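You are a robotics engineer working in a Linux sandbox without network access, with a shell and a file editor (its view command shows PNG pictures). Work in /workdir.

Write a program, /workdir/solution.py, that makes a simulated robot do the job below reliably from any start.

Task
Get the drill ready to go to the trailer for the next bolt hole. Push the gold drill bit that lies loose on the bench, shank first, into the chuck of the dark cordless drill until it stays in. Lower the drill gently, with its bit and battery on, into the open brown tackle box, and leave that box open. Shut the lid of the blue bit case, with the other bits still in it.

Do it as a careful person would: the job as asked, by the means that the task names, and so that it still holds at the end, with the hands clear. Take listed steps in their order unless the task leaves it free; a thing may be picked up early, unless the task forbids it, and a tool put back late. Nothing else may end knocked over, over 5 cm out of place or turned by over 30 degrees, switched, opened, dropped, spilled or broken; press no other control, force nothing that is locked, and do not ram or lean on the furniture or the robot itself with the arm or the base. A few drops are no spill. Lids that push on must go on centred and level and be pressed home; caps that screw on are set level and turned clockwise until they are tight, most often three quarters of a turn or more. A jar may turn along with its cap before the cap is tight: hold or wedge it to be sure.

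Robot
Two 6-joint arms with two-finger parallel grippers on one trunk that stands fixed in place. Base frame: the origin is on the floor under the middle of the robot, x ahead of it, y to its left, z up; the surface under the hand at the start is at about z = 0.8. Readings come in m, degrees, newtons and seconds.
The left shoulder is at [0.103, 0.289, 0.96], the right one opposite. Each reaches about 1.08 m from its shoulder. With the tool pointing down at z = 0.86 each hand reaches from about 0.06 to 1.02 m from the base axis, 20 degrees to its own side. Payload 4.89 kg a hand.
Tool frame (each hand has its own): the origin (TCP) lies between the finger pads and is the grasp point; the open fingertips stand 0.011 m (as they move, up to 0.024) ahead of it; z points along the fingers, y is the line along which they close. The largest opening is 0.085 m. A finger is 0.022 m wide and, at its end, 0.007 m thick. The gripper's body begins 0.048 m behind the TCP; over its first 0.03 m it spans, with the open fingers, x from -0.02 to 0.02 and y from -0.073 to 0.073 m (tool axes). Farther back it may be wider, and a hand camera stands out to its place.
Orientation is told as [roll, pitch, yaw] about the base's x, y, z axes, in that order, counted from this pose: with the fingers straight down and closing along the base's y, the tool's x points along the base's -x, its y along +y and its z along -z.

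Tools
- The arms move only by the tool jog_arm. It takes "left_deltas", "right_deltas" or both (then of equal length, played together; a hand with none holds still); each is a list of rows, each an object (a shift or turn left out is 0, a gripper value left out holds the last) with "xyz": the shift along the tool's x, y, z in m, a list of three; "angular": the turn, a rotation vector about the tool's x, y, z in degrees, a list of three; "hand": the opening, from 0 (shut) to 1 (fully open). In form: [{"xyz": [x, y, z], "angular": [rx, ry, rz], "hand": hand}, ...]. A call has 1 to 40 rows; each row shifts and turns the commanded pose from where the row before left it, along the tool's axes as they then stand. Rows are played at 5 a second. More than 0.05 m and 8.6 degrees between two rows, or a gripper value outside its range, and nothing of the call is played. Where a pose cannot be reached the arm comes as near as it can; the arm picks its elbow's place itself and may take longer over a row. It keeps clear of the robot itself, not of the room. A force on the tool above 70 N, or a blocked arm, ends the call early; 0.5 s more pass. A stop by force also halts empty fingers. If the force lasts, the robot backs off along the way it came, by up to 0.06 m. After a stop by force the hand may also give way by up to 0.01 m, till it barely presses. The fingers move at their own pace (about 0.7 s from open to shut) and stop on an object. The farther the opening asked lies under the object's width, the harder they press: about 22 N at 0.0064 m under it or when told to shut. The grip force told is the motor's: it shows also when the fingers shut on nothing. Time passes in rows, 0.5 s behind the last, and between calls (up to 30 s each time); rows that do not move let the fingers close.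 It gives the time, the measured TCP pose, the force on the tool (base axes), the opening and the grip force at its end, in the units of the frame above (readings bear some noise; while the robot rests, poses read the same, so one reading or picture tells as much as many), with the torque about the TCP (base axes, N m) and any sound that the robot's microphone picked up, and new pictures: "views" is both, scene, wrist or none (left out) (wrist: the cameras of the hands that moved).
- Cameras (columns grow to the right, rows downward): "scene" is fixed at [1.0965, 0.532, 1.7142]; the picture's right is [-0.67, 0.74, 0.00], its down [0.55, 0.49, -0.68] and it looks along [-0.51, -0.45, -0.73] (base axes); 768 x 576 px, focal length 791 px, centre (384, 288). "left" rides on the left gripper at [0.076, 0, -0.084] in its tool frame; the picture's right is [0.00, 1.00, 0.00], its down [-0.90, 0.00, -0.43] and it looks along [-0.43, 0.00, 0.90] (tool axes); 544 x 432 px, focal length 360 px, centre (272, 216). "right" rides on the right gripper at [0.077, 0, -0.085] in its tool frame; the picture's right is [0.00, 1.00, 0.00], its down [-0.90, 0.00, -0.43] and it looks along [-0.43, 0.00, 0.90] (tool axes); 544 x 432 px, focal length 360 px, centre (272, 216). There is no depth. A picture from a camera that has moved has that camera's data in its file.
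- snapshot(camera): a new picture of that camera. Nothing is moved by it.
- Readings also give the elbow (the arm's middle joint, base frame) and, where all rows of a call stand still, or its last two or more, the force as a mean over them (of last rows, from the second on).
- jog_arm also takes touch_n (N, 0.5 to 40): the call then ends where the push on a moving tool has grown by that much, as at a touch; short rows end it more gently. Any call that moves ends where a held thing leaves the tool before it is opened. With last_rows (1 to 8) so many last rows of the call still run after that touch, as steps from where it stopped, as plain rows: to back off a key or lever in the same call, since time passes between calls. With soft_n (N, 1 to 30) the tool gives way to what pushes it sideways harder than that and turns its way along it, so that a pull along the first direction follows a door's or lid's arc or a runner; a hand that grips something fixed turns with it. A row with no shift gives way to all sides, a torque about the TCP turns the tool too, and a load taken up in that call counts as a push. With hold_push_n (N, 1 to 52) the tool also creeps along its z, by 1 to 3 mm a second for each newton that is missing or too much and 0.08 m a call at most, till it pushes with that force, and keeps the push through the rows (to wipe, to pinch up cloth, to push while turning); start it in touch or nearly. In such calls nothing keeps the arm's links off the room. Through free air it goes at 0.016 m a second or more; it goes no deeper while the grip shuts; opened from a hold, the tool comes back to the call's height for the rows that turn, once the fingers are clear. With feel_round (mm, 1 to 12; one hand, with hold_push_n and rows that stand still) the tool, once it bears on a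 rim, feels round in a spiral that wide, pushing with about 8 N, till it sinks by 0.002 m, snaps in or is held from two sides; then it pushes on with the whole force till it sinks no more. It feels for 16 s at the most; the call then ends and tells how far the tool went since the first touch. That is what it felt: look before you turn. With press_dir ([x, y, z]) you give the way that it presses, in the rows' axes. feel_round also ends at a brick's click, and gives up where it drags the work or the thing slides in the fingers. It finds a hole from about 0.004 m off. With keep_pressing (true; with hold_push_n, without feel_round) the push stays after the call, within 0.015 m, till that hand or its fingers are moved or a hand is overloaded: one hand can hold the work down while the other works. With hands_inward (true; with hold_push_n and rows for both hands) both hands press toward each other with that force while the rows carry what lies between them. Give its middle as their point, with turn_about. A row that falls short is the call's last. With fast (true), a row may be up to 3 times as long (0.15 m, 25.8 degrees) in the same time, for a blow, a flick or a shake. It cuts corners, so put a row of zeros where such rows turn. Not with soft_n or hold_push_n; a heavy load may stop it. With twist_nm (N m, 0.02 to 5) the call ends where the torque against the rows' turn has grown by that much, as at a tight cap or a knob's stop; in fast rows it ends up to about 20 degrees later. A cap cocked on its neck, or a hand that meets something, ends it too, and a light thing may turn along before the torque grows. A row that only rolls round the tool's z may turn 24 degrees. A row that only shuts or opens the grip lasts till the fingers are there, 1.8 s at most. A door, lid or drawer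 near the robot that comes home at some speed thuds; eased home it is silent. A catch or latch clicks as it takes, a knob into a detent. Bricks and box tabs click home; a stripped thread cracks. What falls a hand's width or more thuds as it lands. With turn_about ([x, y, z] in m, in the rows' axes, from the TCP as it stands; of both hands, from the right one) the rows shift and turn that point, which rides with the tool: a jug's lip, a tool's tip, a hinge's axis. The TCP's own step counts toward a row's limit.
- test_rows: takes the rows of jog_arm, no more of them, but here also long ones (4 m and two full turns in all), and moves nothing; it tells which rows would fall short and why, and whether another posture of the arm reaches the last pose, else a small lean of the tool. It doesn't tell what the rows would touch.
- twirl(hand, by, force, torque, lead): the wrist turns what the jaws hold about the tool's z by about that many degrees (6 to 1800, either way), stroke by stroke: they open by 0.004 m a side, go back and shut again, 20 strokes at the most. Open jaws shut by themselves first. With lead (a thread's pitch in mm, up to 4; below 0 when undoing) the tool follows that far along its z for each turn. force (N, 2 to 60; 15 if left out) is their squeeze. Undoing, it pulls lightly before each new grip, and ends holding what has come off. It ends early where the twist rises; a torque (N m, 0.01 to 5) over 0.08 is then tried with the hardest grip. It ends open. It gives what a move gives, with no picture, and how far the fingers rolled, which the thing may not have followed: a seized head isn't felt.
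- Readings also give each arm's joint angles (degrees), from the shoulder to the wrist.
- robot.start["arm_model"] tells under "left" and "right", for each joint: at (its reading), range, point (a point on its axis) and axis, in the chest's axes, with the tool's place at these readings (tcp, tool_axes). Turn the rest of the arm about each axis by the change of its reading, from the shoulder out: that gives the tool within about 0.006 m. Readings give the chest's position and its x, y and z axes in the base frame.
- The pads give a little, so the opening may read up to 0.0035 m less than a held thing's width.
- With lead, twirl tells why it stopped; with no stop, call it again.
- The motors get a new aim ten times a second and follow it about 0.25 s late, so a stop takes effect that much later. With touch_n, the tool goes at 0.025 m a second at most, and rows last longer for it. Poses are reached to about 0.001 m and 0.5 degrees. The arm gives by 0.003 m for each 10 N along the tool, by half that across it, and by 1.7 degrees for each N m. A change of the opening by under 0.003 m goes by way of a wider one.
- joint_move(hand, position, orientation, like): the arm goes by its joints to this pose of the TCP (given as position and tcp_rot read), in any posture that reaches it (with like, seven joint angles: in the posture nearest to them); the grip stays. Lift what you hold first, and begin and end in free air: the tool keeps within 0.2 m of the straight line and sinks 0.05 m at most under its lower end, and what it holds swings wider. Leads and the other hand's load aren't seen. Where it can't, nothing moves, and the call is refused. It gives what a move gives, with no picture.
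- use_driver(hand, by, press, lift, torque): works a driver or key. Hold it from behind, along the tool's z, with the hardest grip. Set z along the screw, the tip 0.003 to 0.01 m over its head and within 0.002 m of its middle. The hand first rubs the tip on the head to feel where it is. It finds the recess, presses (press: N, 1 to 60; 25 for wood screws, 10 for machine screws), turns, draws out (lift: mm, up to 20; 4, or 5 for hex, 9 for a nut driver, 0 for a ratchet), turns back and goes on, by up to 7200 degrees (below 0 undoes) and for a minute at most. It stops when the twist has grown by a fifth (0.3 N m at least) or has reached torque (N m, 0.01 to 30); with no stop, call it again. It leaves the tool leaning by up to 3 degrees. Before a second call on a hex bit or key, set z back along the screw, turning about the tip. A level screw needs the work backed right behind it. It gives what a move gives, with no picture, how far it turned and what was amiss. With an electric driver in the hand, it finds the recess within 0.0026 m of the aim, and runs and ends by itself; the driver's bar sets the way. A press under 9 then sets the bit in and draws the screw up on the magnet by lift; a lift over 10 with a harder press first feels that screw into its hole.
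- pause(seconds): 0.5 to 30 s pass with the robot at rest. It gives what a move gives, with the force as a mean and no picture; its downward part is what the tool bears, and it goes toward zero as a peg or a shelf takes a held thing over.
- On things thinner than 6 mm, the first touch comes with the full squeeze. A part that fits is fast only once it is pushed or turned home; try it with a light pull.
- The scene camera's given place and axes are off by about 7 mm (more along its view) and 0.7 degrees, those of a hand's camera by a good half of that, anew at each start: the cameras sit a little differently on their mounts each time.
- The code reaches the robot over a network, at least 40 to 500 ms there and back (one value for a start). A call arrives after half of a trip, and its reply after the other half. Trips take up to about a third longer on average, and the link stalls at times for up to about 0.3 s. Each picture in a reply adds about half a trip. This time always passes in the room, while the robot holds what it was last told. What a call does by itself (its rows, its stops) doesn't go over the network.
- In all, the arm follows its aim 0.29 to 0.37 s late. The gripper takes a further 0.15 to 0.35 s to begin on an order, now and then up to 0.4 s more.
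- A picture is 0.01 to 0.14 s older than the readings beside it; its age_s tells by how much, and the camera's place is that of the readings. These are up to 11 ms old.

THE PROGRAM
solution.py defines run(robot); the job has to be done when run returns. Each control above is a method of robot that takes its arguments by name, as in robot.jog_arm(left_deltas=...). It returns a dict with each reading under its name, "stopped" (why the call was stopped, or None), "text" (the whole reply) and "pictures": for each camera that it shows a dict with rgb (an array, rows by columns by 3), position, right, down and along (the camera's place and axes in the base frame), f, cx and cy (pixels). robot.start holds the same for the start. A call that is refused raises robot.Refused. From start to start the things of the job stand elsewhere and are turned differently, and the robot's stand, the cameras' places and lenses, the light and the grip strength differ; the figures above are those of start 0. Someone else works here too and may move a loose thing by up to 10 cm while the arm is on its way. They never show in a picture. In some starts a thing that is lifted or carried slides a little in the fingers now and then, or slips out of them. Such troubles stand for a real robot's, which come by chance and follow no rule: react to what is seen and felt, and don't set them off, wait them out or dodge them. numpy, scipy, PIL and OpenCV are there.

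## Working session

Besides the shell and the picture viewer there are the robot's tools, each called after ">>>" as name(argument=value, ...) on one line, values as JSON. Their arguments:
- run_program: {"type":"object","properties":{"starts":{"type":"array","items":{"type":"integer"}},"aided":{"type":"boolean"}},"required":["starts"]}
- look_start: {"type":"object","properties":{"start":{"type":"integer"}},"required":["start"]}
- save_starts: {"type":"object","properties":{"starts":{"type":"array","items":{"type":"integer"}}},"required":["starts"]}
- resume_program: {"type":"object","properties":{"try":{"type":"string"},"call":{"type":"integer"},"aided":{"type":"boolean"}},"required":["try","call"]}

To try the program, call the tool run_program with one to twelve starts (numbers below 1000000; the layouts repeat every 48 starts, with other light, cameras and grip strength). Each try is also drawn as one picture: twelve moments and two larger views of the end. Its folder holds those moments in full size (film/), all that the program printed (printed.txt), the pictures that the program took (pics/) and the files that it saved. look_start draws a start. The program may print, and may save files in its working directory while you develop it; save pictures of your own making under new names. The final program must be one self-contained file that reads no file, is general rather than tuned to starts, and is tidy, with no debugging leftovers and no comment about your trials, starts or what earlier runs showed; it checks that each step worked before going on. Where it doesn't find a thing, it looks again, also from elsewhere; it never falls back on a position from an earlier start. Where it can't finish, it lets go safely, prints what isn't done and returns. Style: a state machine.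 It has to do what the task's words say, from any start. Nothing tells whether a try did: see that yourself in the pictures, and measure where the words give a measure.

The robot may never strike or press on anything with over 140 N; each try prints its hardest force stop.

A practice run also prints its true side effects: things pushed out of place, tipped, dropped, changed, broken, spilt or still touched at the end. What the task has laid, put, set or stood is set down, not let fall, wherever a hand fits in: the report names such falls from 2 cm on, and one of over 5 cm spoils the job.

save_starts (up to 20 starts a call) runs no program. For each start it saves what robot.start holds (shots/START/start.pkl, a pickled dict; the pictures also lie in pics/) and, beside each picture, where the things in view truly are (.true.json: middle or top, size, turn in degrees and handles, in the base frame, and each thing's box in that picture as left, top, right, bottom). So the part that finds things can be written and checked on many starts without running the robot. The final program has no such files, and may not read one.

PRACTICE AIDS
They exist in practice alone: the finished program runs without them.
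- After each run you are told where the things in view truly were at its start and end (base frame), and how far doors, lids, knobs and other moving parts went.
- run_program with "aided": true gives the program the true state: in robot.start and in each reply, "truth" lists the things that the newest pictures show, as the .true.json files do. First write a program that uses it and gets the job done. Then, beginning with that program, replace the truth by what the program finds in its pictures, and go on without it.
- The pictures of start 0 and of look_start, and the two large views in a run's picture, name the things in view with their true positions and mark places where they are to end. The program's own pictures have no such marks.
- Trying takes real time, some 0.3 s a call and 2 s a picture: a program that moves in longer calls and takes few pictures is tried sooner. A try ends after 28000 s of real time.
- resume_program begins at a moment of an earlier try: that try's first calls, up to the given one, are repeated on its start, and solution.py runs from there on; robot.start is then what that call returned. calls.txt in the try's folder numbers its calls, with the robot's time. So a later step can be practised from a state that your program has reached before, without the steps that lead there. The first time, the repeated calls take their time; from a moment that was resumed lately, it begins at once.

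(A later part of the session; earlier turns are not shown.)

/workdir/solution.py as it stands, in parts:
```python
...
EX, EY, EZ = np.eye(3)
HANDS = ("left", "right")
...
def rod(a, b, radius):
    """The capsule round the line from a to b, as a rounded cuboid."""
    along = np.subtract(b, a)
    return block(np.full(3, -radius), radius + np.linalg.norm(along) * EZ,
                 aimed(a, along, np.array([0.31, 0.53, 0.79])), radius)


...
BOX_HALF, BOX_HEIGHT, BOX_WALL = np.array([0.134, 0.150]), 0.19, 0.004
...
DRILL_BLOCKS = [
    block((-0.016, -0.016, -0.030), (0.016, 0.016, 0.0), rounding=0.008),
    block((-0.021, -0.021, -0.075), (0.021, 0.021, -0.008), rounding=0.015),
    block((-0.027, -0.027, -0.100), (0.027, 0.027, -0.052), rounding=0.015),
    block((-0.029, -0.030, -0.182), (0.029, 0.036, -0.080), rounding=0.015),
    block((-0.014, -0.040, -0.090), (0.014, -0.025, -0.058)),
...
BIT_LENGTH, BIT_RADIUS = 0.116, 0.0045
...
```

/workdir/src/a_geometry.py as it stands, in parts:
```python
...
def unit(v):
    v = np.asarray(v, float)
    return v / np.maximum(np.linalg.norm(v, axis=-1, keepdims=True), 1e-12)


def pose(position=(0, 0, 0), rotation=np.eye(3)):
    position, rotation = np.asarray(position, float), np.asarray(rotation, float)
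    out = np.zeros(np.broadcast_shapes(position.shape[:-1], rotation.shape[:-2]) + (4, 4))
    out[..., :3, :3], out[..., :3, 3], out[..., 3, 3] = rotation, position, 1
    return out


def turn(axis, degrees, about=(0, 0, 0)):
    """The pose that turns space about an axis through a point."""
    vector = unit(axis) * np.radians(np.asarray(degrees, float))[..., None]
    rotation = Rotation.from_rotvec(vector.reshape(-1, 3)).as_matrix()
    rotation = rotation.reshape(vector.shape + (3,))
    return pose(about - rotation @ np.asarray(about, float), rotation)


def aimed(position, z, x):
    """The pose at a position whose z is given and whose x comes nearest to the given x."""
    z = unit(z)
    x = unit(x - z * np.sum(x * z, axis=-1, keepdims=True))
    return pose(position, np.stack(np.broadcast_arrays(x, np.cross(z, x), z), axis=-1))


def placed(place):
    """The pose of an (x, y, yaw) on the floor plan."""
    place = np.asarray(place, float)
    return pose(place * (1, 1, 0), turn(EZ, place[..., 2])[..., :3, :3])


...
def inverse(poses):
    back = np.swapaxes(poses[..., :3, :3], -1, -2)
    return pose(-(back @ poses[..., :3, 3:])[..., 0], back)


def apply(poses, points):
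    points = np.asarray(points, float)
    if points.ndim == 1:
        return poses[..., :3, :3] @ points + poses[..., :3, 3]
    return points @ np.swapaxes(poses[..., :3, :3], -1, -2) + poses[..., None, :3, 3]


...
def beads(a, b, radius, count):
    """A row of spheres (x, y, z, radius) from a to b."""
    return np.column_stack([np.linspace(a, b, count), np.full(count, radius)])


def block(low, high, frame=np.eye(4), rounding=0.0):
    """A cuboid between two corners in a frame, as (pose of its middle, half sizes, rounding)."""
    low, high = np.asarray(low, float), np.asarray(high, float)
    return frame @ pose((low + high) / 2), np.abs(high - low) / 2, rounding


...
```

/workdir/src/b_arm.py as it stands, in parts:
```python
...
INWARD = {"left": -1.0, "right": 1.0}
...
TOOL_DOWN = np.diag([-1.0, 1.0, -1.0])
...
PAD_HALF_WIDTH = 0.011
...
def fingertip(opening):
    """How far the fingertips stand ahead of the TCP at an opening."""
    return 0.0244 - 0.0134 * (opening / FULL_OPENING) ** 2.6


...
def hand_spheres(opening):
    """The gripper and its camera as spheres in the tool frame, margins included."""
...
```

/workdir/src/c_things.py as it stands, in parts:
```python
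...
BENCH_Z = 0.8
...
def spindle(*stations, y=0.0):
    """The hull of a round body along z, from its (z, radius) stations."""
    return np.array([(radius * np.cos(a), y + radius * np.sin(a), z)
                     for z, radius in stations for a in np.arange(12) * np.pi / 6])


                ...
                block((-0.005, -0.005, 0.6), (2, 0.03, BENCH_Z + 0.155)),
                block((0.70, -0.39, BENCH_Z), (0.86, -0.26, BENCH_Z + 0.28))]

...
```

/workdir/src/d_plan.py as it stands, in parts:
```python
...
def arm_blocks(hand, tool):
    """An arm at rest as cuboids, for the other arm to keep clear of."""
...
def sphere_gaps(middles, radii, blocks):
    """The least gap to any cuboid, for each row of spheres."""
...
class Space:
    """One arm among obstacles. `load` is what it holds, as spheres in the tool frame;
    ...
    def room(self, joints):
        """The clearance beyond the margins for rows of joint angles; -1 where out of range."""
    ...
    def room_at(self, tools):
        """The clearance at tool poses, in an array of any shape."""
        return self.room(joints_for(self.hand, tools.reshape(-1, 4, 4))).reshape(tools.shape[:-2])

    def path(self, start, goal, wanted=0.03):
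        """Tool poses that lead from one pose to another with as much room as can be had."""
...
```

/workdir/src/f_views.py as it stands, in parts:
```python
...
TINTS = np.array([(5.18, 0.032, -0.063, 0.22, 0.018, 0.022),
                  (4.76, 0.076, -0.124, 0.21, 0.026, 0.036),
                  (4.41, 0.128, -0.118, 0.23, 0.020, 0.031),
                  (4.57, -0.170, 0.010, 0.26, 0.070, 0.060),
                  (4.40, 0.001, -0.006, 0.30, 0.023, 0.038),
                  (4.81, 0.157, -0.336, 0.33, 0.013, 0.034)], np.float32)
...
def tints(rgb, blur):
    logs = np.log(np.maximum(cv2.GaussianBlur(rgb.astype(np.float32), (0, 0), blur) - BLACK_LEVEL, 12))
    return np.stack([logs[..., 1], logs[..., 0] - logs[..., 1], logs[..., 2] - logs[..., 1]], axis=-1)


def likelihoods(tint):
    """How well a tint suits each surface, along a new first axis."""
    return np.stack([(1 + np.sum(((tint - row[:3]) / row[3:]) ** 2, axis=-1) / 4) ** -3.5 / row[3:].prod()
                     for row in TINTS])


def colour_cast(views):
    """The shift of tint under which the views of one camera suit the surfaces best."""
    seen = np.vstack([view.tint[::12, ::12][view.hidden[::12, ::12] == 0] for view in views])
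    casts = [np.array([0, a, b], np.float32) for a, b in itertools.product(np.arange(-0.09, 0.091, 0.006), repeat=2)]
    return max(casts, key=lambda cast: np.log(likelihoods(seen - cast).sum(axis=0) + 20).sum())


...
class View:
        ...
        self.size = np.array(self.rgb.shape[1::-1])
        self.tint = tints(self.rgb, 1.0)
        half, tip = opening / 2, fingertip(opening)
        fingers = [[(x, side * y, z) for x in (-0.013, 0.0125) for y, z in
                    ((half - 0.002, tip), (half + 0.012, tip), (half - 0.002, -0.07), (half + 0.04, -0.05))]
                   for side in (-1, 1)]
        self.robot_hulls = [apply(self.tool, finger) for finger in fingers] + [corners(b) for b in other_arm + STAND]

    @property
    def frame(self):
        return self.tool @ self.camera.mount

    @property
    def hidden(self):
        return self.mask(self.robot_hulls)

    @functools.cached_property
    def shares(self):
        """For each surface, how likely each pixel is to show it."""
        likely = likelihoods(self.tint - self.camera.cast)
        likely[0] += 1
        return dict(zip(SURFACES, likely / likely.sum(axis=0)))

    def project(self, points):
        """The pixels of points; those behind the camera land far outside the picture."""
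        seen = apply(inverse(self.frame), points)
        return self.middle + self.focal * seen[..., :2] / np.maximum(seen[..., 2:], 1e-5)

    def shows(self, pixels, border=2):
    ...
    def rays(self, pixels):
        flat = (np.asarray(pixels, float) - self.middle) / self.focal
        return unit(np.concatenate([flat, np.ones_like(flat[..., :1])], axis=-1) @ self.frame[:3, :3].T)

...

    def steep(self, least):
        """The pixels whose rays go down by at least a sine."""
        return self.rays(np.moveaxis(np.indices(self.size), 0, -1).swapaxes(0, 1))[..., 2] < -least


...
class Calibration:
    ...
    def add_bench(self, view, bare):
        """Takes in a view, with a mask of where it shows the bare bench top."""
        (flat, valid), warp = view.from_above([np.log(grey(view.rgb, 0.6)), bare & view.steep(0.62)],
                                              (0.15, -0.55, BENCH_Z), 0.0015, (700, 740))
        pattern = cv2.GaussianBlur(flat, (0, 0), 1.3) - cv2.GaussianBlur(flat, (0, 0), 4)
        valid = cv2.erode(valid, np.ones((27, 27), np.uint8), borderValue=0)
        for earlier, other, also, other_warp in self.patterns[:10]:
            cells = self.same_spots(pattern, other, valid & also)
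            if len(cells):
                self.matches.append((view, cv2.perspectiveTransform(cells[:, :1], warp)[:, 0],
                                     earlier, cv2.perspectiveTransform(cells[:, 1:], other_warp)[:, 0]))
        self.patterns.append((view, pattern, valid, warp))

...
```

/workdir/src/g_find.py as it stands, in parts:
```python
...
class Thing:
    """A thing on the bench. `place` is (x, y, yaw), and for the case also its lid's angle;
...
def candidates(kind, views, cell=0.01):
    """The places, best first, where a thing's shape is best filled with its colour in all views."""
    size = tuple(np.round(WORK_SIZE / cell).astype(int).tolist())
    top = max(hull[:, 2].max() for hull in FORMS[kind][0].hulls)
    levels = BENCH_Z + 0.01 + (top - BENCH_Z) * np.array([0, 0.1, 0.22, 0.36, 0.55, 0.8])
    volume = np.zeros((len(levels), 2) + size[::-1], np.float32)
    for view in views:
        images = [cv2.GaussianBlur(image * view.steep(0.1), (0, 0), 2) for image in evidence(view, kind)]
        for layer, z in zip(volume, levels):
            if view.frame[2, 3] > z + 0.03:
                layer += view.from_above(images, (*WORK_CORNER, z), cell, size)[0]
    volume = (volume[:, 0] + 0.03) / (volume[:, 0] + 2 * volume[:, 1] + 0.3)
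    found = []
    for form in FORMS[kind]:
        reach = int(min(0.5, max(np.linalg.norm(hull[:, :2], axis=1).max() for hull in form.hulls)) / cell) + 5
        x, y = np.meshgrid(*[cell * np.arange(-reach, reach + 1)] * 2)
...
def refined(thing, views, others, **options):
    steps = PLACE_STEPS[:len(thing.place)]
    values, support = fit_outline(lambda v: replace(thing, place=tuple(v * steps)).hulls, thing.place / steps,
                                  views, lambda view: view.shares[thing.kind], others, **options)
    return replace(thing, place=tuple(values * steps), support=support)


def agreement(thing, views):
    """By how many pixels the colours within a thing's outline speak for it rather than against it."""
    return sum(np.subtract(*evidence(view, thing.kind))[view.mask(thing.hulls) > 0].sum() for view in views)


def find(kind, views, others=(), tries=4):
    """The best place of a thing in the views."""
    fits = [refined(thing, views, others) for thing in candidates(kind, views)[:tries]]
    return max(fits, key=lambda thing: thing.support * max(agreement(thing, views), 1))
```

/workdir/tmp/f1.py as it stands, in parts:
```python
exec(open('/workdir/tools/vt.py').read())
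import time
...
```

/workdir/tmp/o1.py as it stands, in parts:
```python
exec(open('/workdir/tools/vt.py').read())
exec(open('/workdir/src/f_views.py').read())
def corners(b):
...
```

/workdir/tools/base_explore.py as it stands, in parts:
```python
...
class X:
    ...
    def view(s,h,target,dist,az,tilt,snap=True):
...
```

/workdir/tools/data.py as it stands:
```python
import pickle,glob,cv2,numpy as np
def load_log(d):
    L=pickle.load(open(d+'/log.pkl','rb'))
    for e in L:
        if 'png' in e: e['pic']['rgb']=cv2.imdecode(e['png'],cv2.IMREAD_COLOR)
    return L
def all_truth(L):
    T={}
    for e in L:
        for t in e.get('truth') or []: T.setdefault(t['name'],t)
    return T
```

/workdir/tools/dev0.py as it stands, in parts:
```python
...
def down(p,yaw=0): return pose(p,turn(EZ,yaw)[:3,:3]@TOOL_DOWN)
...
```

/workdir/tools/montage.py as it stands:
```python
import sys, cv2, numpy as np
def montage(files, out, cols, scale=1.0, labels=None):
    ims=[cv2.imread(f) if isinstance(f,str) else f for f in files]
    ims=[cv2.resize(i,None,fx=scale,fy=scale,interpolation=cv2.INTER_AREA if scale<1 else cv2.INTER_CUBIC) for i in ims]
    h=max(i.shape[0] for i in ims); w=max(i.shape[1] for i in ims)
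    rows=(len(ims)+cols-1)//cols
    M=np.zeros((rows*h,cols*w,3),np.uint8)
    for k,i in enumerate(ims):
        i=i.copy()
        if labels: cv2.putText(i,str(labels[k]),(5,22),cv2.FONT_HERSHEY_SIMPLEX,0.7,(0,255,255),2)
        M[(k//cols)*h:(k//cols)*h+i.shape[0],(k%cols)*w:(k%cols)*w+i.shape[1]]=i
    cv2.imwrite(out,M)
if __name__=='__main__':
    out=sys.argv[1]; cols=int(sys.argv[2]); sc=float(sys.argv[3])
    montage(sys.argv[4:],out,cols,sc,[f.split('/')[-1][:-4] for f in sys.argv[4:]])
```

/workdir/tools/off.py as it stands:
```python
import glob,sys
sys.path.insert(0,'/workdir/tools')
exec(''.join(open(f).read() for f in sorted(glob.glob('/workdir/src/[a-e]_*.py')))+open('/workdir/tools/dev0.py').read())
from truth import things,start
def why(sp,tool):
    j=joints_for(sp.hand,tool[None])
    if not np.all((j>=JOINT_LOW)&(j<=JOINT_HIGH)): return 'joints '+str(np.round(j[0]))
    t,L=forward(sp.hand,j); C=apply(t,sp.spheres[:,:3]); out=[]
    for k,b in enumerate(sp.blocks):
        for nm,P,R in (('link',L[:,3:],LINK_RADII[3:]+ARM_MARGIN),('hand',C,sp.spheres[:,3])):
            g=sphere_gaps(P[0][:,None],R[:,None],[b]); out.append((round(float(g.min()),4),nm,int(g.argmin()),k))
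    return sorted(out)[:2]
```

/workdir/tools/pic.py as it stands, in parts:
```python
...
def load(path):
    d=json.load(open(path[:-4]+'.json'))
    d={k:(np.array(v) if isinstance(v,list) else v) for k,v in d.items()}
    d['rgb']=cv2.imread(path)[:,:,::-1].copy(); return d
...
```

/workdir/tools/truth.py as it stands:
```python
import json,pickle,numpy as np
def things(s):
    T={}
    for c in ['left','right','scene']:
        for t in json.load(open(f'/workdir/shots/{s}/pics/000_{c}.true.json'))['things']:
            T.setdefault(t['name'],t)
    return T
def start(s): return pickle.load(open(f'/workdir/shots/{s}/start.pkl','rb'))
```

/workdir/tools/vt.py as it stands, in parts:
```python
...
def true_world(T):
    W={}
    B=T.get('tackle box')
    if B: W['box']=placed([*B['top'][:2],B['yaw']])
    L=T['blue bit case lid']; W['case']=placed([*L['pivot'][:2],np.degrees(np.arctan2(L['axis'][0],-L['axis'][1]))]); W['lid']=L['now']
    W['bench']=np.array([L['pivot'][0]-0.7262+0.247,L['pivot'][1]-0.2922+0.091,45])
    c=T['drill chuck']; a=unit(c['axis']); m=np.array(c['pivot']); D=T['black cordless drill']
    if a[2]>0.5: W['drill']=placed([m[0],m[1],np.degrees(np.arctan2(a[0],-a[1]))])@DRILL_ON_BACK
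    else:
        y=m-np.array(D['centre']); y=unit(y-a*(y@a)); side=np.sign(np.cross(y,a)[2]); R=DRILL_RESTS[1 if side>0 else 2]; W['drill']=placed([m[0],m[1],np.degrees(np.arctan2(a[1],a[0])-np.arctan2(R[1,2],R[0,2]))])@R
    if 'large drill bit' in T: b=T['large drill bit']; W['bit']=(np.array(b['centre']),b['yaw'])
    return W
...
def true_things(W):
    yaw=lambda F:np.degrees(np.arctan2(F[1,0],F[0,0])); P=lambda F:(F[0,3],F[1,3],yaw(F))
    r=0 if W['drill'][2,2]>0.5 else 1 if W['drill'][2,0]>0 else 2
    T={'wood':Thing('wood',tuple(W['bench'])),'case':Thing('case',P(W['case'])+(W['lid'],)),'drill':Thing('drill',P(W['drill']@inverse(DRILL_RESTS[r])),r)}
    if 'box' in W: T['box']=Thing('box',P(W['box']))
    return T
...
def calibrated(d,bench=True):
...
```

```bash
cd /workdir; python3 - <<'E'
s=open('src/f_views.py').read()
s=s.replace('''    casts = [np.array([0, a, b], np.float32) for a, b in itertools.product(np.arange(-0.09, 0.091, 0.006), repeat=2)]
    return max(casts, key=lambda cast: np.log(likelihoods(seen - cast).sum(axis=0) + 20).sum())
''','''    best = np.zeros(3, np.float32)
    for step in (0.018, 0.004):
        casts = [best + step * np.float32([0, a, b]) for a, b in itertools.product(range(-4, 5), repeat=2)]
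        best = max(casts, key=lambda cast: np.log(likelihoods(seen - cast).sum(axis=0) + 20).sum())
    return best
''')
s=s.replace('''    @property
    def hidden(self):''','''    @functools.cached_property
    def hidden(self):''')
s=s.replace('''    def steep(self, least):
        """The pixels whose rays go down by at least a sine."""
        return self.rays(np.moveaxis(np.indices(self.size), 0, -1).swapaxes(0, 1))[..., 2] < -least
''','''    @functools.cached_property
    def descent(self):
        """For each pixel, the sine of the angle at which its ray goes down."""
        return -self.rays(np.indices(self.size).T)[..., 2].astype(np.float32)
''').replace("bare & view.steep(0.62)","bare & (view.descent > 0.62)")
s=s.replace('''    return np.stack([(1 + np.sum(((tint - row[:3]) / row[3:]) ** 2, axis=-1) / 4) ** -3.5 / row[3:].prod()
                     for row in TINTS])''','''    return np.stack([(1 + (tint - row[:3]) ** 2 @ (0.25 / row[3:] ** 2)) ** -3.5 / row[3:].prod() for row in TINTS])''')
open('src/f_views.py','w').write(s)
s=open('src/g_find.py').read()
s=s.replace("image * view.steep(0.1)","image * (view.descent > 0.1)")
s=s[:s.index('def find(')]+'''def find(kind, views, others=()):
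    """The best place of a thing in the views."""
    def merit(thing):
        return thing.support * max(agreement(thing, views), 1)

    best = max((refined(thing, views, others) for thing in candidates(kind, views)[:3]), key=merit)
    if kind == "box":
        x, y, yaw = best.place
        best = max((refined(replace(best, place=(x, y, yaw + quarter)), views, others, reaches=(20, 14, 8, 4, 3))
                    for quarter in (0, 90, 180, 270)), key=merit)
    return best


'''
open('src/g_find.py','w').write(s)
s=open('src/c_things.py').read()
s=s.replace("block((0.70, -0.39, BENCH_Z), (0.86, -0.26, BENCH_Z + 0.28))","block((0.70, -0.40, BENCH_Z), (0.88, -0.26, BENCH_Z + 0.28))")
open('src/c_things.py','w').write(s)
s=open('tools/vt.py').read()
s=s.replace("-0.7262+0.247,L['pivot'][1]-0.2922+0.091","-0.7262+0.241,L['pivot'][1]-0.2922+0.087")
open('tools/vt.py','w').write(s)
E
cat > tmp/f2.py <<'E'
exec(open('/workdir/tools/vt.py').read())
ims=[]
for s in (49,53,57,73):
    V,W,C=calibrated(f'runs/015_start{s}',False); print(s,[c.cast for c in C.cameras])
    for k in (5,7,6):
        v=V[k]; c=v.project(W['bit'][0]); t=tints(v.rgb,0.6)-v.camera.cast
        gold=t[...,0]*0.25+0.0*t[...,1]-t[...,2]
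        crop=lambda im:cv2.resize(cv2.getRectSubPix(im,(110,110),(float(c[0]),float(c[1]))),None,fx=3,fy=3,interpolation=cv2.INTER_NEAREST)
        ims+=[crop(v.rgb[:,:,::-1].copy()),crop(np.dstack([np.clip((gold-1.25)*600,0,255).astype(np.uint8)]*3))]
montage(ims,'tmp/m.png',6)
E
time python3 tmp/f2.py
```

```text
49 [array([ 0.  , -0.01,  0.03], dtype=float32), array([ 0.  , -0.04,  0.04], dtype=float32)]
53 [array([ 0.  , -0.02, -0.  ], dtype=float32), array([ 0.  , -0.02,  0.03], dtype=float32)]
57 [array([ 0.  , -0.02,  0.03], dtype=float32), array([ 0.  ,  0.02, -0.02], dtype=float32)]
73 [array([ 0.  , -0.04,  0.02], dtype=float32), array([ 0.  ,  0.02, -0.01], dtype=float32)]
real	0m10.182s
user	0m9.144s
sys	0m1.186s
```

View /workdir/tmp/m.png

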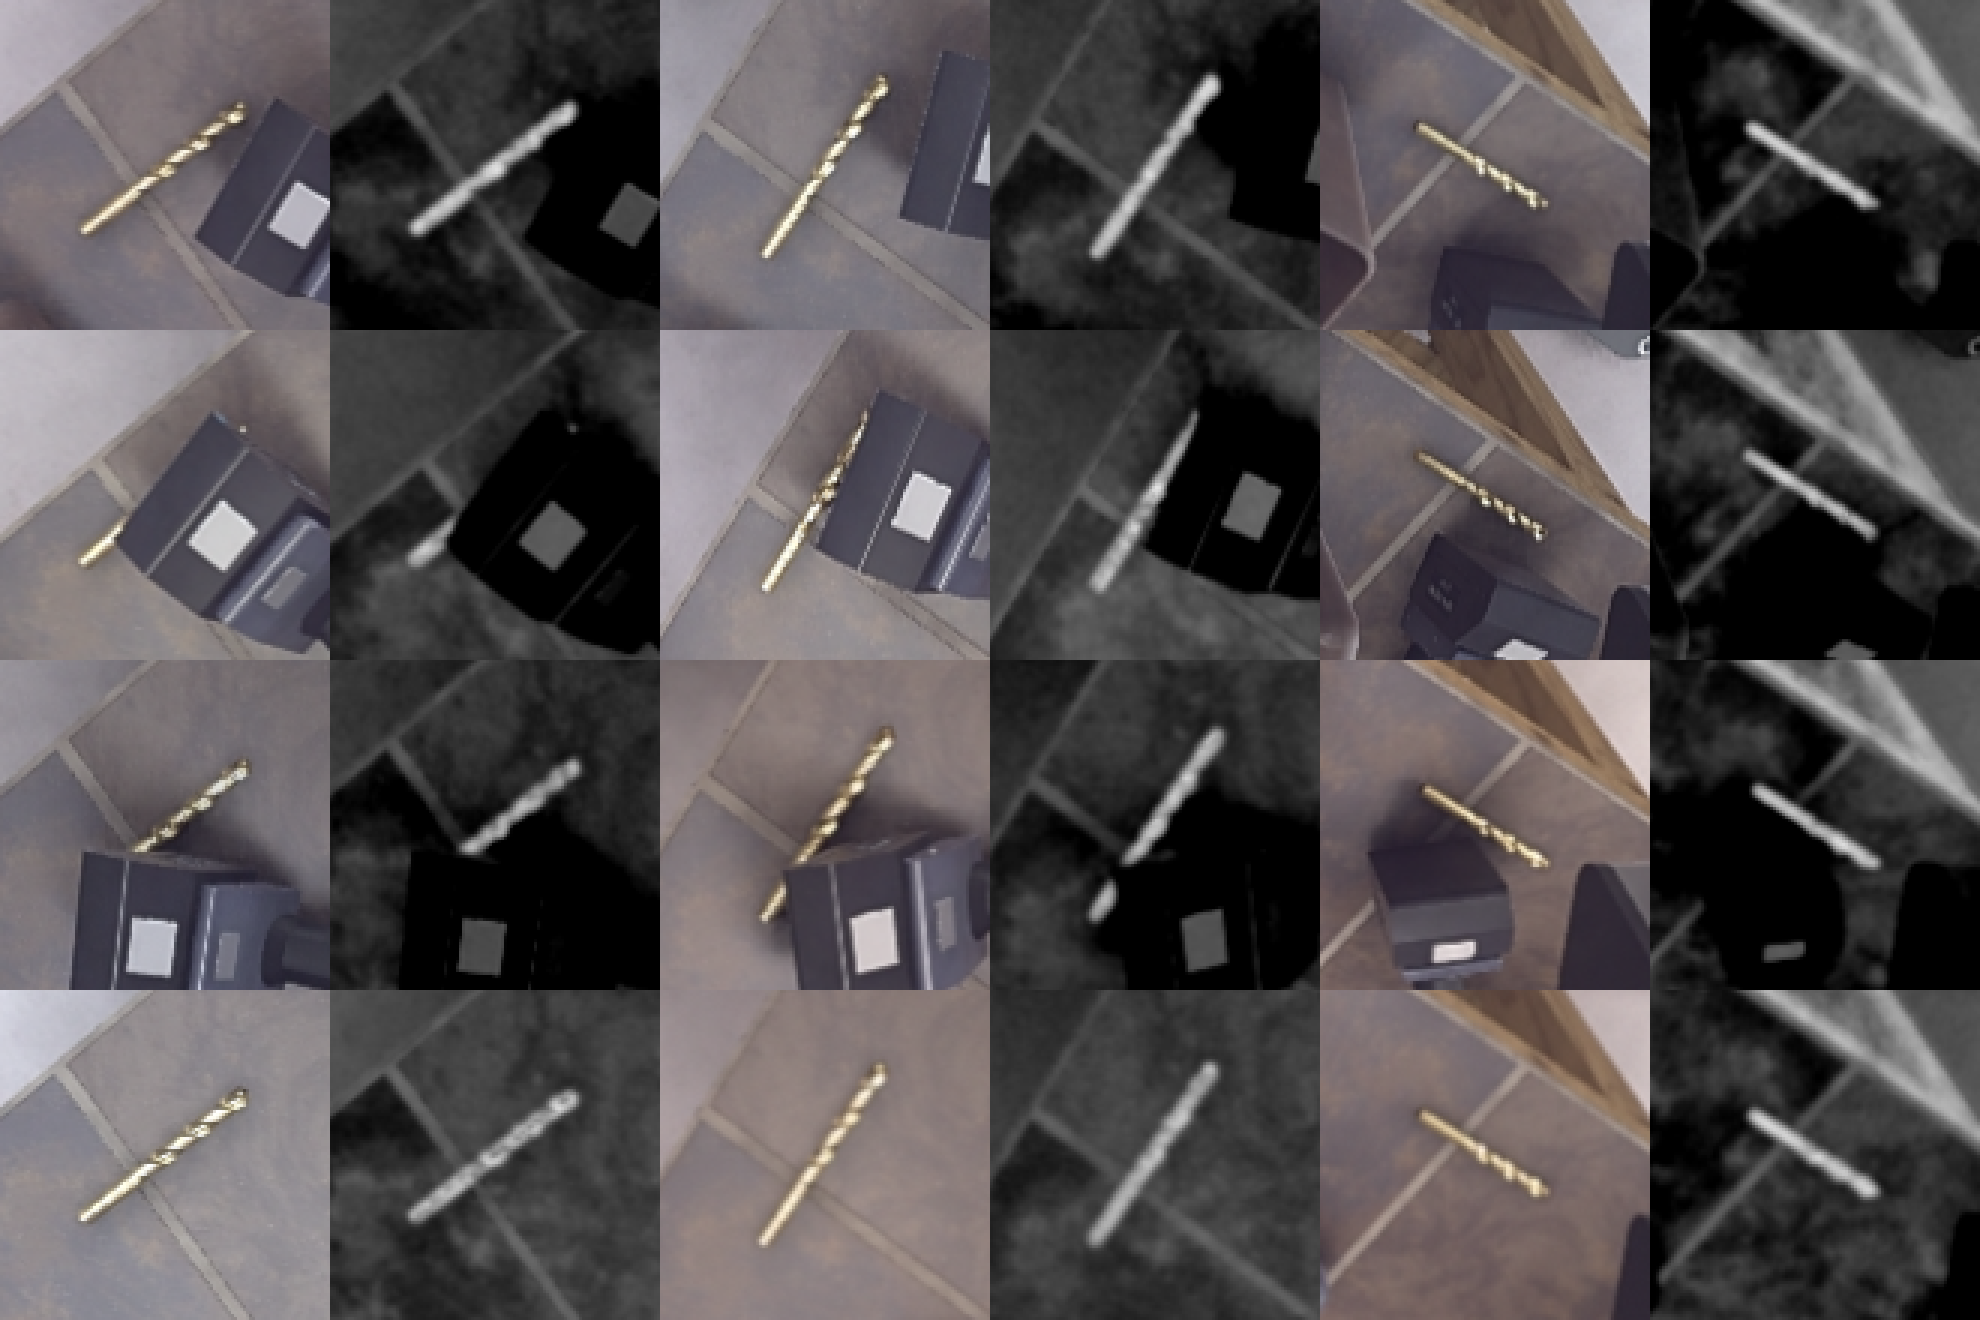

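```bash
cd /workdir; cat > tools/layouts.py <<'E'
exec(open('/workdir/tools/vt.py').read())
import os
LAY=pickle.load(open('/workdir/tmp/layouts.pkl','rb')) if os.path.exists('/workdir/tmp/layouts.pkl') else {}
def add(s,T):
    for k,v in T.items(): LAY.setdefault(s%48,{}).setdefault(k,v)
for s in range(48): add(s,things(s))
for d in glob.glob('/workdir/runs/015_*/log.pkl'): add(int(d.split('start')[1].split('/')[0]),all_truth(pickle.load(open(d,'rb'))))
for s,T in LAY.items():
    if 'tackle box' not in T:
        if 'tackle box lid' in T:
            L=T['tackle box lid']; yaw=np.arctan2(-L['axis'][0],L['axis'][1]); T['tackle box']=dict(top=np.array(L['pivot'])-0.13*np.array([np.cos(yaw),np.sin(yaw),0]),yaw=np.degrees(yaw))
        elif 'brown tackle box' in T:
            B=T['brown tackle box']; yaw=np.radians(B['yaw']); T['tackle box']=dict(top=np.array(B['centre'])-0.004*np.array([np.cos(yaw),np.sin(yaw),0]),yaw=B['yaw'])
pickle.dump(LAY,open('/workdir/tmp/layouts.pkl','wb'))
for k in ('tackle box','drill chuck','black cordless drill','blue bit case lid','large drill bit'): print(k,[s for s in range(48) if k not in LAY[s]])
E
python3 tools/layouts.py
```

```text
tackle box [0, 14, 17, 31]
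drill chuck []
black cordless drill []
blue bit case lid []
large drill bit [3, 20, 32, 45]
```

```bash
cd /workdir; cat > src/h_tasks.py <<'E'
# ======================================================================================
# Grasps and places: the ways to do each step, and which of them has the most room.
# The bit's frame lies in the end of its shank; z points to its tip.
# ======================================================================================

BIT_OPENING, HANDLE_OPENING = 0.026, 0.062
ENOUGH_ROOM = 0.008
SEATED = pose((0, 0, -CHUCK_DEPTH))


def bit_block(bit):
    return rod(bit[:3, 3], apply(bit, BIT_LENGTH * EZ), BIT_RADIUS)


def bit_spheres(held):
    return beads(held[:3, 3], apply(held, BIT_LENGTH * EZ), BIT_RADIUS + 0.004, 9)


def drill_spheres(held, with_bit):
    """The drill as spheres in the frame of the tool that holds it."""
    spheres = np.vstack([beads((0, 0, -0.015), (0, 0, -0.060), 0.023, 3), beads((0, 0, -0.09), (0, 0, -0.154), 0.033, 4)]
                        + [beads((x, y, -0.102), (x, y, z), 0.019, 5)
                           for x in (-0.024, 0.024) for y, z in ((-0.192, -0.012), (-0.155, -0.036))]
                        + [beads((0, 0, 0), (0, 0, BIT_LENGTH - CHUCK_DEPTH), 0.008, 7)] * with_bit)
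    return np.column_stack([apply(held, spheres[:, :3]), spheres[:, 3]])


def raised(poses, heights, way=EZ):
    """Poses shifted by each of several distances, along a new last axis."""
    return pose(np.multiply.outer(heights, way)) @ poses[..., None, :, :]


def bit_grasps(bit):
    """Tool poses that pinch the lying bit, and a cost for each."""
    grasps, costs = [], []
    for (side, far), (tilt, askew), (along, off) in itertools.product(
            ((1, 0), (-1, 4)), ((0, 0), (8, 0.3), (-8, 0.6), (16, 3), (-16, 3.5)),
            ((0.056, 0), (0.044, 0.5), (0.070, 1), (0.086, 3), (0.102, 5))):
        spot = apply(bit, along * EZ) * (1, 1, 0) + (BENCH_Z + 0.001 + PAD_HALF_WIDTH * np.sin(np.radians(abs(tilt)))) * EZ
        grasps.append(aimed(spot, -EZ, -side * bit[:3, 2]) @ turn(EY, side * tilt) @ pose(-fingertip(0.009) * EZ))
        costs.append(far + askew + off)
    return np.array(grasps), np.array(costs)


def insertions(drill, held):
    """Tool poses, all round the chuck, that hold the bit's end in the chuck's mouth."""
    return drill.frame @ turn(EZ, np.arange(0, 360, 10)) @ inverse(held)


def handle_grasps(drill):
    """Tool poses that hold the drill's handle at its balance point, and the way to draw back from them."""
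    if drill.rest == 0:
        own = [pose((0, y, -0.114)) @ turn(EX, -lean) @ aimed((0, 0, 0), -EZ, -EY) @ pose(-short * EZ)
               for y, lean, short in ON_BACK_GRASPS]
        return drill.frame @ np.array(own), drill.frame[:3, 2]
    down = -EX * np.sign(drill.frame[2, 0])
    own = [aimed((0, -0.101, -0.114), down, side * EY) @ turn(EY, lean) @ pose(-0.002 * EZ)
           for lean in (0, -10, 10) for side in (-1, 1)]
    return drill.frame @ np.array(own), EZ


ON_BACK_GRASPS = [(-0.104, 13, 0.016)]


def box_places(box, drill):
    """Poses of the drill, lying as it does, on the box's floor, and the gap that each leaves to the walls."""
    lying = DRILL_RESTS[drill.rest]
    points = apply(lying, np.vstack(DRILL_HULLS + [spindle((BIT_LENGTH - CHUCK_DEPTH, BIT_RADIUS))]))
    spins = turn(EZ, np.arange(0, 360, 3))
    spread = apply(spins, points)[..., :2]
    low, high = spread.min(axis=1), spread.max(axis=1)
    gaps = ((BOX_X - BOX_WALL, BOX_Y - BOX_WALL) - (high - low) / 2).min(axis=1)
    shifts = np.column_stack([-(low + high) / 2, np.full(len(spins), BOX_FLOOR - BENCH_Z)])
    fits = gaps > 0.4 * gaps.max()
    return (box.frame @ pose(shifts) @ spins @ lying)[fits], gaps[fits]


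E
cat >> tools/vt.py <<'E'
def layout(s):
    T=pickle.load(open('/workdir/tmp/layouts.pkl','rb'))[s]
    if 'tackle box' not in T: return None
    W=true_world(T); th=true_things(W); c=apply(placed(W['bench']),(0.068,-0.255,0.8045)) if 'bit' not in W else W['bit'][0]*(1,1,0)+0.8045*EZ
    d=unit((-1,1,0)); return th,aimed(c-0.058*d,d,EZ)
E
cat > tmp/p1.py <<'E'
exec(open('/workdir/tools/vt.py').read())
th,bit=layout(1); print(apply(inverse(th['wood'].frame),apply(bit,0.058*EZ)))
# drill grasp geometry
D=DRILL_BLOCKS+[bit_block(SEATED)]
S=hand_spheres(HANDLE_OPENING); S=np.vstack([S,beads((0,0,-0.262),(0,0,-0.157),0.046,6)])
res=[]
for y in np.arange(-0.115,-0.088,0.002):
  for b in range(4,22):
    for sh in (0.004,0.008,0.012,0.016,0.02,0.024):
        G=pose((0,y,-0.114))@turn(EX,-b)@aimed((0,0,0),-EZ,-EY)@pose(-sh*EZ)
        P=apply(G,S[:,:3])[None]
        res.append((sh,float(sphere_gaps(P,S[:,3],D)[0]),y,b,float(sphere_gaps(P,S[:,3],D[-1:])[0])))
for sh in (0.004,0.008,0.012,0.016,0.02,0.024):
    print(sh,[np.round(r[1:],4).tolist() for r in sorted([r for r in res if r[0]==sh],key=lambda r:-r[1])[:4]])
for r in (0,1):
    P,g=box_places(Thing('box',(0,0,0)),Thing('drill',(0,0,0),r)); print(r,np.round(g*1000))
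E
python3 tmp/p1.py
```

```text
[ 0.07 -0.26  0.8 ]
0.004 [[-0.0051, -0.103, 15.0, -0.0047], [-0.0053, -0.097, 13.0, -0.0028], [-0.0055, -0.099, 14.0, -0.0047], [-0.0058, -0.107, 16.0, -0.0047]]
0.008 [[-0.0031, -0.105, 15.0, -0.0029], [-0.0031, -0.101, 14.0, -0.0028], [-0.0032, -0.099, 13.0, -0.0007], [-0.0037, -0.109, 16.0, -0.003]]
0.012 [[-0.0006, -0.103, 14.0, -0.0006], [-0.001, -0.107, 15.0, -0.0009], [-0.0013, -0.101, 13.0, 0.0015], [-0.0016, -0.111, 16.0, -0.0011]]
0.016 [[0.001, -0.109, 15.0, 0.0014], [0.0006, -0.105, 14.0, 0.0018], [0.0005, -0.113, 16.0, 0.001], [0.0004, -0.103, 13.0, 0.004]]
0.02 [[0.0031, -0.111, 15.0, 0.0039], [0.0027, -0.115, 16.0, 0.0034], [0.0022, -0.109, 14.0, 0.0057], [0.0022, -0.107, 14.0, 0.0037]]
0.024 [[0.0053, -0.113, 15.0, 0.0053], [0.0046, -0.111, 14.0, 0.0072], [0.0044, -0.115, 15.0, 0.0073], [0.0043, -0.107, 13.0, 0.0071]]
0 [ 9. 11. 13. 15. 18. 20. 19. 15. 11. 11. 15. 19. 20. 18. 15. 13. 11.  9.  9. 11. 13. 15. 18. 20. 19. 15. 11. 11. 15. 19. 20. 18. 15. 13. 11.  9.]
1 [5. 7. 7. 8. 4. 5. 7. 7. 8. 4.]
```

```bash
cd /workdir; python3 - <<'E'
s=open('src/h_tasks.py').read()
a=s.index('def handle_grasps'); b=s.index('def box_places')
s=s[:a]+'''def backstops(drill):
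    """Tool poses whose fingertips stand just behind the motor of a drill that lies on its side."""
    back = drill.frame[:3, 2]
    spot = apply(drill.frame, (0, 0, -0.182 - PAD_HALF_WIDTH - 0.001)) * (1, 1, 0) + (BENCH_Z + 0.014) * EZ
    return np.array([aimed(spot, -EZ, side * back) @ turn(EY, side * lean) @ pose(-fingertip(BACKSTOP_OPENING) * EZ)
                     for lean in (14, 28) for side in (-1, 1)])


def handle_grasps(drill):
    """Tool poses that hold the drill's handle at its balance point."""
    if drill.rest == 0:
        own = [pose((0, -0.108, -0.114)) @ turn(EX, -14) @ aimed((0, 0, 0), -EZ, -EY) @ pose(-0.016 * EZ)]
    else:
        own = [aimed((0, -0.101, -0.114), -EX * np.sign(drill.frame[2, 0]), side * EY) @ turn(EY, lean)
               for lean in (0, -8, 8) for side in (-1, 1)]
    return drill.frame @ np.array(own)


def way_off(drill):
    """The direction in which an open hand leaves the handle, between the battery and the bit."""
    return unit(drill.frame[:3, 2] + 0.4 * EZ) if drill.rest == 0 else EZ


'''+s[b:]
s=s.replace("BIT_OPENING, HANDLE_OPENING = 0.026, 0.062","BIT_OPENING, HANDLE_OPENING, BACKSTOP_OPENING = 0.026, 0.062, 0.012\nLIFT = 0.225")
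s+='''def shortage(room):
    """The cost of having less than enough room."""
    return np.where(room < 0, np.inf, 6 * np.maximum(1 - room / ENOUGH_ROOM, 0) + np.maximum(1 - room / 0.03, 0))


def other_hand(hand):
    return HANDS[hand == "left"]


def hand_over(hand, x, y, z, yaw, pitch):
    """A tool pose for the left hand, or its mirror image for the right hand."""
    side = -INWARD[hand]
    return pose((x, side * y, z)) @ turn(EZ, side * yaw) @ turn(EY, -pitch) @ pose(rotation=TOOL_DOWN)


PARKED = {hand: hand_over(hand, 0.30, 0.44, 1.38, -42, 18) for hand in HANDS}


@dataclass(frozen=True)
class Scene:
    """The things as last seen. `bit` is the bit's pose on the bench, or None if it is not there."""

    wood: Thing
    box: Thing
    case: Thing
    drill: Thing
    bit: np.ndarray = None

    def space(self, hand, opening, other=None, skip=(), extra=(), **options):
        """The room for one arm, with the other one parked or at a given pose."""
        things = [thing for thing in (self.wood, self.box, self.case, self.drill) if thing.kind not in skip]
        blocks = [solid for thing in things for solid in thing.blocks]
        partner = other_hand(hand)
        blocks += arm_blocks(partner, PARKED[partner] if other is None else other)
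        return Space(hand, blocks + list(extra), opening, **options)

    def low_space(self, hand, opening, skip=(), extra=(), touched=(), **options):
        """The same where the fingers and the load may meet the bench top."""
        top, *rest = self.wood.blocks
        return self.space(hand, opening, skip=("wood", *skip), extra=[*rest, *extra], touched=[top, *touched], **options)

    def best_insertion(self, hand, held):
        """The cost, the tool pose at the chuck's mouth and the other hand's backstop pose, if one is needed."""
        tools, axis = insertions(self.drill, held), self.drill.frame[:3, 2]
        track = raised(tools, [-CHUCK_DEPTH - 0.004, 0, STAND_OFF], axis)
        track = np.concatenate([track, track[:, :1] @ pose(-0.04 * EZ)], axis=1)
        costs = shortage(self.space(hand, BIT_OPENING).room_at(track).min(axis=1))
        if self.drill.rest == 0:
            return costs.min(), tools[costs.argmin()], None
        best, stops = (np.inf, None, None), backstops(self.drill)
        for k in np.argsort(costs)[:5]:
            if np.isfinite(costs[k]):
                space = self.low_space(other_hand(hand), BACKSTOP_OPENING, other=track[k, 0], skip=("drill",),
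                                       touched=self.drill.blocks)
                more = costs[k] + shortage(space.room_at(raised(stops, [0, 0.04, 0.08])).min(axis=1))
                best = min(best, (more.min(), tools[k], stops[more.argmin()]), key=lambda way: way[0])
        return best

    def best_bit_grasp(self):
        """The cost, hand and grasp for the lying bit, such that it can be put into the chuck."""
        best = (np.inf, None, None)
        grasps, own = bit_grasps(self.bit)
        for hand in HANDS:
            costs = own + shortage(self.low_space(hand, BIT_OPENING).room_at(raised(grasps, [0, 0.03, 0.06, 0.1])).min(axis=1))
            for k in np.argsort(costs):
                if costs[k] < best[0]:
                    cost = costs[k] + self.best_insertion(hand, inverse(grasps[k]) @ self.bit)[0]
                    best = min(best, (cost, hand, grasps[k]), key=lambda way: way[0])
        return best

    def handling(self, hand, held, poses, with_bit):
        """The cost of taking the drill from, or leaving it at, each of several poses."""
        tools = poses @ inverse(held)
        ways = np.array([way_off(replace(self.drill, place=(0, 0, 0))) @ self.drill_spin(p).T for p in poses])
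        away = pose(ways[:, None] * np.array([0, 0.05, 0.1, 0.15, 0.2])[:, None]) @ tools[:, None]
        empty = self.low_space(hand, HANDLE_OPENING, skip=("drill",))
        return shortage(empty.room_at(np.concatenate([away, raised(tools, [0.07, 0.15, LIFT])], axis=1)).min(axis=1))

    def drill_spin(self, frame):
        return (frame @ inverse(DRILL_RESTS[self.drill.rest]))[:3, :3]

    def best_box_place(self, hand, held):
        """The cost and the drill's pose in the box for a hand that holds it so."""
        poses, gaps = box_places(self.box, self.drill)
        above = raised(poses @ inverse(held), [LIFT])[:, 0]
        loaded = self.space(hand, HANDLE_OPENING, skip=("drill",), load=drill_spheres(held, True)).room_at(above)
        costs = self.handling(hand, held, poses, True) + 3 * (1 - gaps / gaps.max()) + np.where(loaded < 0, np.inf, 0)
        return costs.min(), poses[costs.argmin()]

    def best_stowing(self):
        """The cost, hand and grasp for carrying the drill into the box."""
        best = (np.inf, None, None)
        for hand, (rank, grasp) in itertools.product(HANDS, enumerate(handle_grasps(self.drill))):
            held = inverse(grasp) @ self.drill.frame
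            cost = rank // 2 + self.handling(hand, held, self.drill.frame[None], True)[0]
            if cost < best[0]:
                best = min(best, (cost + self.best_box_place(hand, held)[0], hand, grasp), key=lambda way: way[0])
        return best


STAND_OFF = 0.035


'''
open('src/h_tasks.py','w').write(s)
E
cat > tmp/p2.py <<'E'
exec(open('/workdir/tools/vt.py').read())
import time
for s in range(48):
    L=layout(s)
    if L is None: continue
    th,bit=L; S=Scene(bit=bit,**th); t=time.time()
    c,h,g=S.best_bit_grasp(); t1=time.time(); c2,h2,g2=S.best_stowing()
    info=''
    if h: H=inverse(g)@bit; info='shank x %.3f tilt %.0f'%(H[0,3],np.degrees(np.arcsin(H[2,2])))
    print(s,th['drill'].rest,'bit %.1f'%c,h,info,'| stow %.1f'%c2,h2,'%.1fs %.1fs'%(t1-t,time.time()-t1))
E
python3 tmp/p2.py
```

```text
1 0 bit 9.7 left shank x -0.043 tilt 8 | stow 4.8 right 0.1s 0.2s
2 0 bit 0.6 right shank x 0.056 tilt 0 | stow inf None 0.2s 0.0s
3 0 bit 0.6 left shank x 0.056 tilt -8 | stow inf None 0.2s 0.0s
4 0 bit 0.3 left shank x 0.056 tilt 0 | stow inf None 0.2s 0.0s
5 0 bit inf None  | stow inf None 0.1s 0.1s
6 0 bit inf None  | stow inf None 0.1s 0.0s
7 0 bit 4.6 right shank x 0.067 tilt -16 | stow 0.0 right 0.1s 0.1s
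8 0 bit 3.4 right shank x 0.054 tilt -16 | stow 0.0 right 0.3s 0.1s
9 0 bit 10.0 left shank x -0.101 tilt -8 | stow inf None 0.2s 0.1s
10 0 bit 0.5 right shank x 0.056 tilt 0 | stow 0.0 right 0.2s 0.1s
11 0 bit inf None  | stow inf None 1.1s 0.1s
12 0 bit inf None  | stow inf None 0.1s 0.1s
13 0 bit 4.6 left shank x -0.056 tilt -8 | stow inf None 0.4s 0.0s
15 0 bit 3.3 right shank x 0.054 tilt -16 | stow inf None 0.3s 0.1s
16 0 bit inf None  | stow 0.0 right 0.1s 0.1s
18 0 bit inf None  | stow 1.4 right 0.1s 0.1s
19 0 bit 0.3 right shank x 0.056 tilt 0 | stow inf None 0.2s 0.1s
20 0 bit 1.9 right shank x 0.070 tilt -8 | stow 0.0 right 0.1s 0.1s
21 0 bit 0.3 right shank x 0.056 tilt 0 | stow inf None 0.2s 0.1s
22 0 bit 0.6 right shank x 0.056 tilt -8 | stow 0.0 right 0.2s 0.1s
23 0 bit 0.3 right shank x 0.056 tilt 0 | stow inf None 0.2s 0.1s
24 0 bit 0.3 right shank x 0.056 tilt 0 | stow inf None 0.2s 0.1s
25 1 bit inf None  | stow inf None 1.6s 0.4s
26 0 bit 8.7 left shank x 0.098 tilt -16 | stow inf None 0.1s 0.1s
27 0 bit 3.1 left shank x 0.043 tilt 8 | stow inf None 0.1s 0.1s
28 1 bit 0.6 right shank x 0.056 tilt 0 | stow inf None 0.8s 0.2s
29 0 bit 0.3 left shank x 0.056 tilt 0 | stow inf None 0.1s 0.1s
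30 1 bit inf None  | stow inf None 7.1s 0.3s
32 0 bit 9.2 left shank x -0.085 tilt -8 | stow 0.0 left 0.1s 0.1s
33 1 bit inf None  | stow inf None 1.3s 0.2s
34 0 bit 0.3 right shank x 0.056 tilt 0 | stow inf None 0.2s 0.1s
35 0 bit 1.6 right shank x 0.044 tilt 0 | stow inf None 0.2s 0.0s
36 0 bit inf None  | stow 0.6 right 0.1s 0.1s
37 0 bit 0.5 right shank x 0.056 tilt 0 | stow inf None 0.2s 0.1s
38 0 bit 0.9 right shank x 0.056 tilt -8 | stow 0.0 right 0.1s 0.1s
39 0 bit 6.9 right shank x 0.083 tilt -16 | stow 0.0 right 0.2s 0.1s
40 0 bit 0.7 right shank x 0.056 tilt 0 | stow inf None 0.1s 0.1s
41 0 bit 1.3 left shank x 0.055 tilt 8 | stow inf None 0.2s 0.1s
42 0 bit 5.4 left shank x -0.055 tilt 8 | stow inf None 0.4s 0.1s
43 0 bit 1.1 left shank x 0.056 tilt -8 | stow inf None 0.3s 0.1s
44 0 bit 8.6 right shank x 0.098 tilt -16 | stow 3.5 right 0.1s 0.1s
45 0 bit 0.6 right shank x 0.056 tilt -8 | stow inf None 0.3s 0.1s
46 0 bit 1.9 right shank x 0.070 tilt -8 | stow 0.3 right 0.2s 0.1s
47 0 bit 0.6 right shank x 0.056 tilt -8 | stow inf None 0.2s 0.1s
```

```bash
cd /workdir; sed -i 's/for k,b in enumerate(sp.blocks):/for k,b in enumerate(sp.blocks+sp.touched[1:]):/' tools/off.py; cat > tmp/p3.py <<'E'
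exec(open('/workdir/tools/vt.py').read())
for s in (2,3,4,5,6,9,11,12,13,19,21,23,24,25,28):
    th,bit=layout(s); S=Scene(bit=bit,**th); g=handle_grasps(S.drill)[0]
    for h in HANDS:
        sp=S.low_space(h,HANDLE_OPENING,skip=('drill',))
        P=np.array([g,pose(0.2*way_off(S.drill))@g,pose(LIFT*EZ)@g]); r=sp.room_at(P)
        held=inverse(g)@S.drill.frame; poses,gaps=box_places(S.box,S.drill); T=poses@inverse(held); rb=sp.room_at(T)
        print(s,h,np.round(r,3),why(sp,P[r.argmin()]),'| box',round(rb.max(),3),np.isfinite(S.handling(h,held,poses,True)).sum(),round(S.best_box_place(h,held)[0],1))
E
python3 tmp/p3.py
```

```text
2 left [0.06 0.1  0.12] [(0.0786, 'link', 19, 7), (0.0845, 'hand', 20, 0)] | box -1.0 0 inf
2 right [-1. -1. -1.] joints [ 26.  48.  64. 107.  90. 174.] | box 0.035 27 0.0
3 left [ 0. -1. -1.] joints [-19.  nan  nan  nan  85.  83.] | box -0.052 0 inf
3 right [-1. -1. -1.] joints [21. nan nan nan 87. 43.] | box 0.003 3 5.8
4 left [0.04 0.12 0.12] [(0.0433, 'hand', 13, 7), (0.0567, 'hand', 13, 6)] | box -1.0 0 inf
4 right [ 0.02 -0.01  0.04] [(-0.0058, 'link', 19, 4), (0.1198, 'link', 19, 5)] | box -0.062 0 inf
5 left [0.06 0.1  0.12] [(0.0862, 'link', 19, 16), (0.1273, 'hand', 20, 16)] | box -1.0 0 inf
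5 right [0.04 0.07 0.06] [(0.0397, 'link', 19, 5), (0.0829, 'link', 19, 4)] | box -0.028 0 inf
6 left [-1. -1. -1.] joints [-30.  26. 103. 124.  89. 170.] | box -0.068 0 inf
6 right [-0.05 -0.06 -0.03] [(-0.0611, 'link', 20, 4), (-0.0333, 'hand', 10, 5)] | box 0.019 14 0.6
9 left [0.06 0.1  0.12] [(0.1006, 'link', 19, 16), (0.1232, 'link', 28, 5)] | box -1.0 0 inf
9 right [0.05 0.06 0.07] [(0.0457, 'link', 19, 5), (0.0893, 'link', 19, 4)] | box -0.02 0 inf
11 left [0.06 0.1  0.06] [(0.062, 'link', 0, 16), (0.0804, 'hand', 36, 6)] | box -0.063 0 inf
11 right [-1. -1. -1.] joints [ 27.  nan  nan  nan  94. -63.] | box 0.047 36 0.0
12 left [0.06 0.13 0.11] [(0.1159, 'link', 19, 7), (0.1251, 'link', 27, 5)] | box -1.0 0 inf
12 right [0.06 0.07 0.04] [(0.042, 'link', 19, 4), (0.1102, 'hand', 11, 5)] | box 0.017 0 inf
13 left [-0.   -0.02 -0.01] [(-0.024, 'hand', 15, 5), (0.0074, 'link', 27, 4)] | box -1.0 0 inf
13 right [-0.04 -0.05 -0.04] [(-0.0493, 'link', 19, 4), (-0.024, 'hand', 15, 5)] | box -0.018 0 inf
19 left [0.06 0.11 0.12] [(0.0572, 'hand', 15, 7), (0.0753, 'link', 20, 7)] | box -1.0 0 inf
19 right [0.06 0.06 0.09] [(0.0572, 'hand', 15, 7), (0.0603, 'link', 19, 5)] | box -0.006 0 inf
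21 left [ 0.04 -1.    0.11] joints [-26.  nan  nan  nan  89. 162.] | box -1.0 0 inf
21 right [0.04 0.1  0.12] [(0.0386, 'hand', 10, 0), (0.0527, 'link', 19, 0)] | box 0.013 0 inf
23 left [0.06 0.1  0.12] [(0.0547, 'hand', 10, 0), (0.0613, 'hand', 10, 2)] | box -1.0 0 inf
23 right [0.06 0.1  0.12] [(0.0547, 'hand', 10, 0), (0.0613, 'hand', 10, 2)] | box -1.0 0 inf
24 left [0.04 0.09 0.12] [(0.0439, 'hand', 10, 7), (0.0663, 'link', 31, 7)] | box -1.0 0 inf
24 right [ 0.04 -1.    0.12] joints [ 39.  nan  nan  nan  88. 161.] | box 0.047 34 0.0
25 left [0.05 0.12 0.12] [(0.0586, 'link', 19, 7), (0.0612, 'hand', 27, 6)] | box -1.0 0 inf
25 right [0.02 0.12 0.12] [(0.0164, 'link', 19, 2), (0.0173, 'link', 19, 0)] | box -0.045 0 inf
28 left [0.05 0.06 0.06] [(0.0525, 'link', 19, 7), (0.0822, 'link', 28, 5)] | box -0.067 0 inf
28 right [-0.03 -0.06 -0.05] [(-0.0589, 'link', 19, 4), (0.0604, 'link', 19, 5)] | box 0.011 3 inf
```

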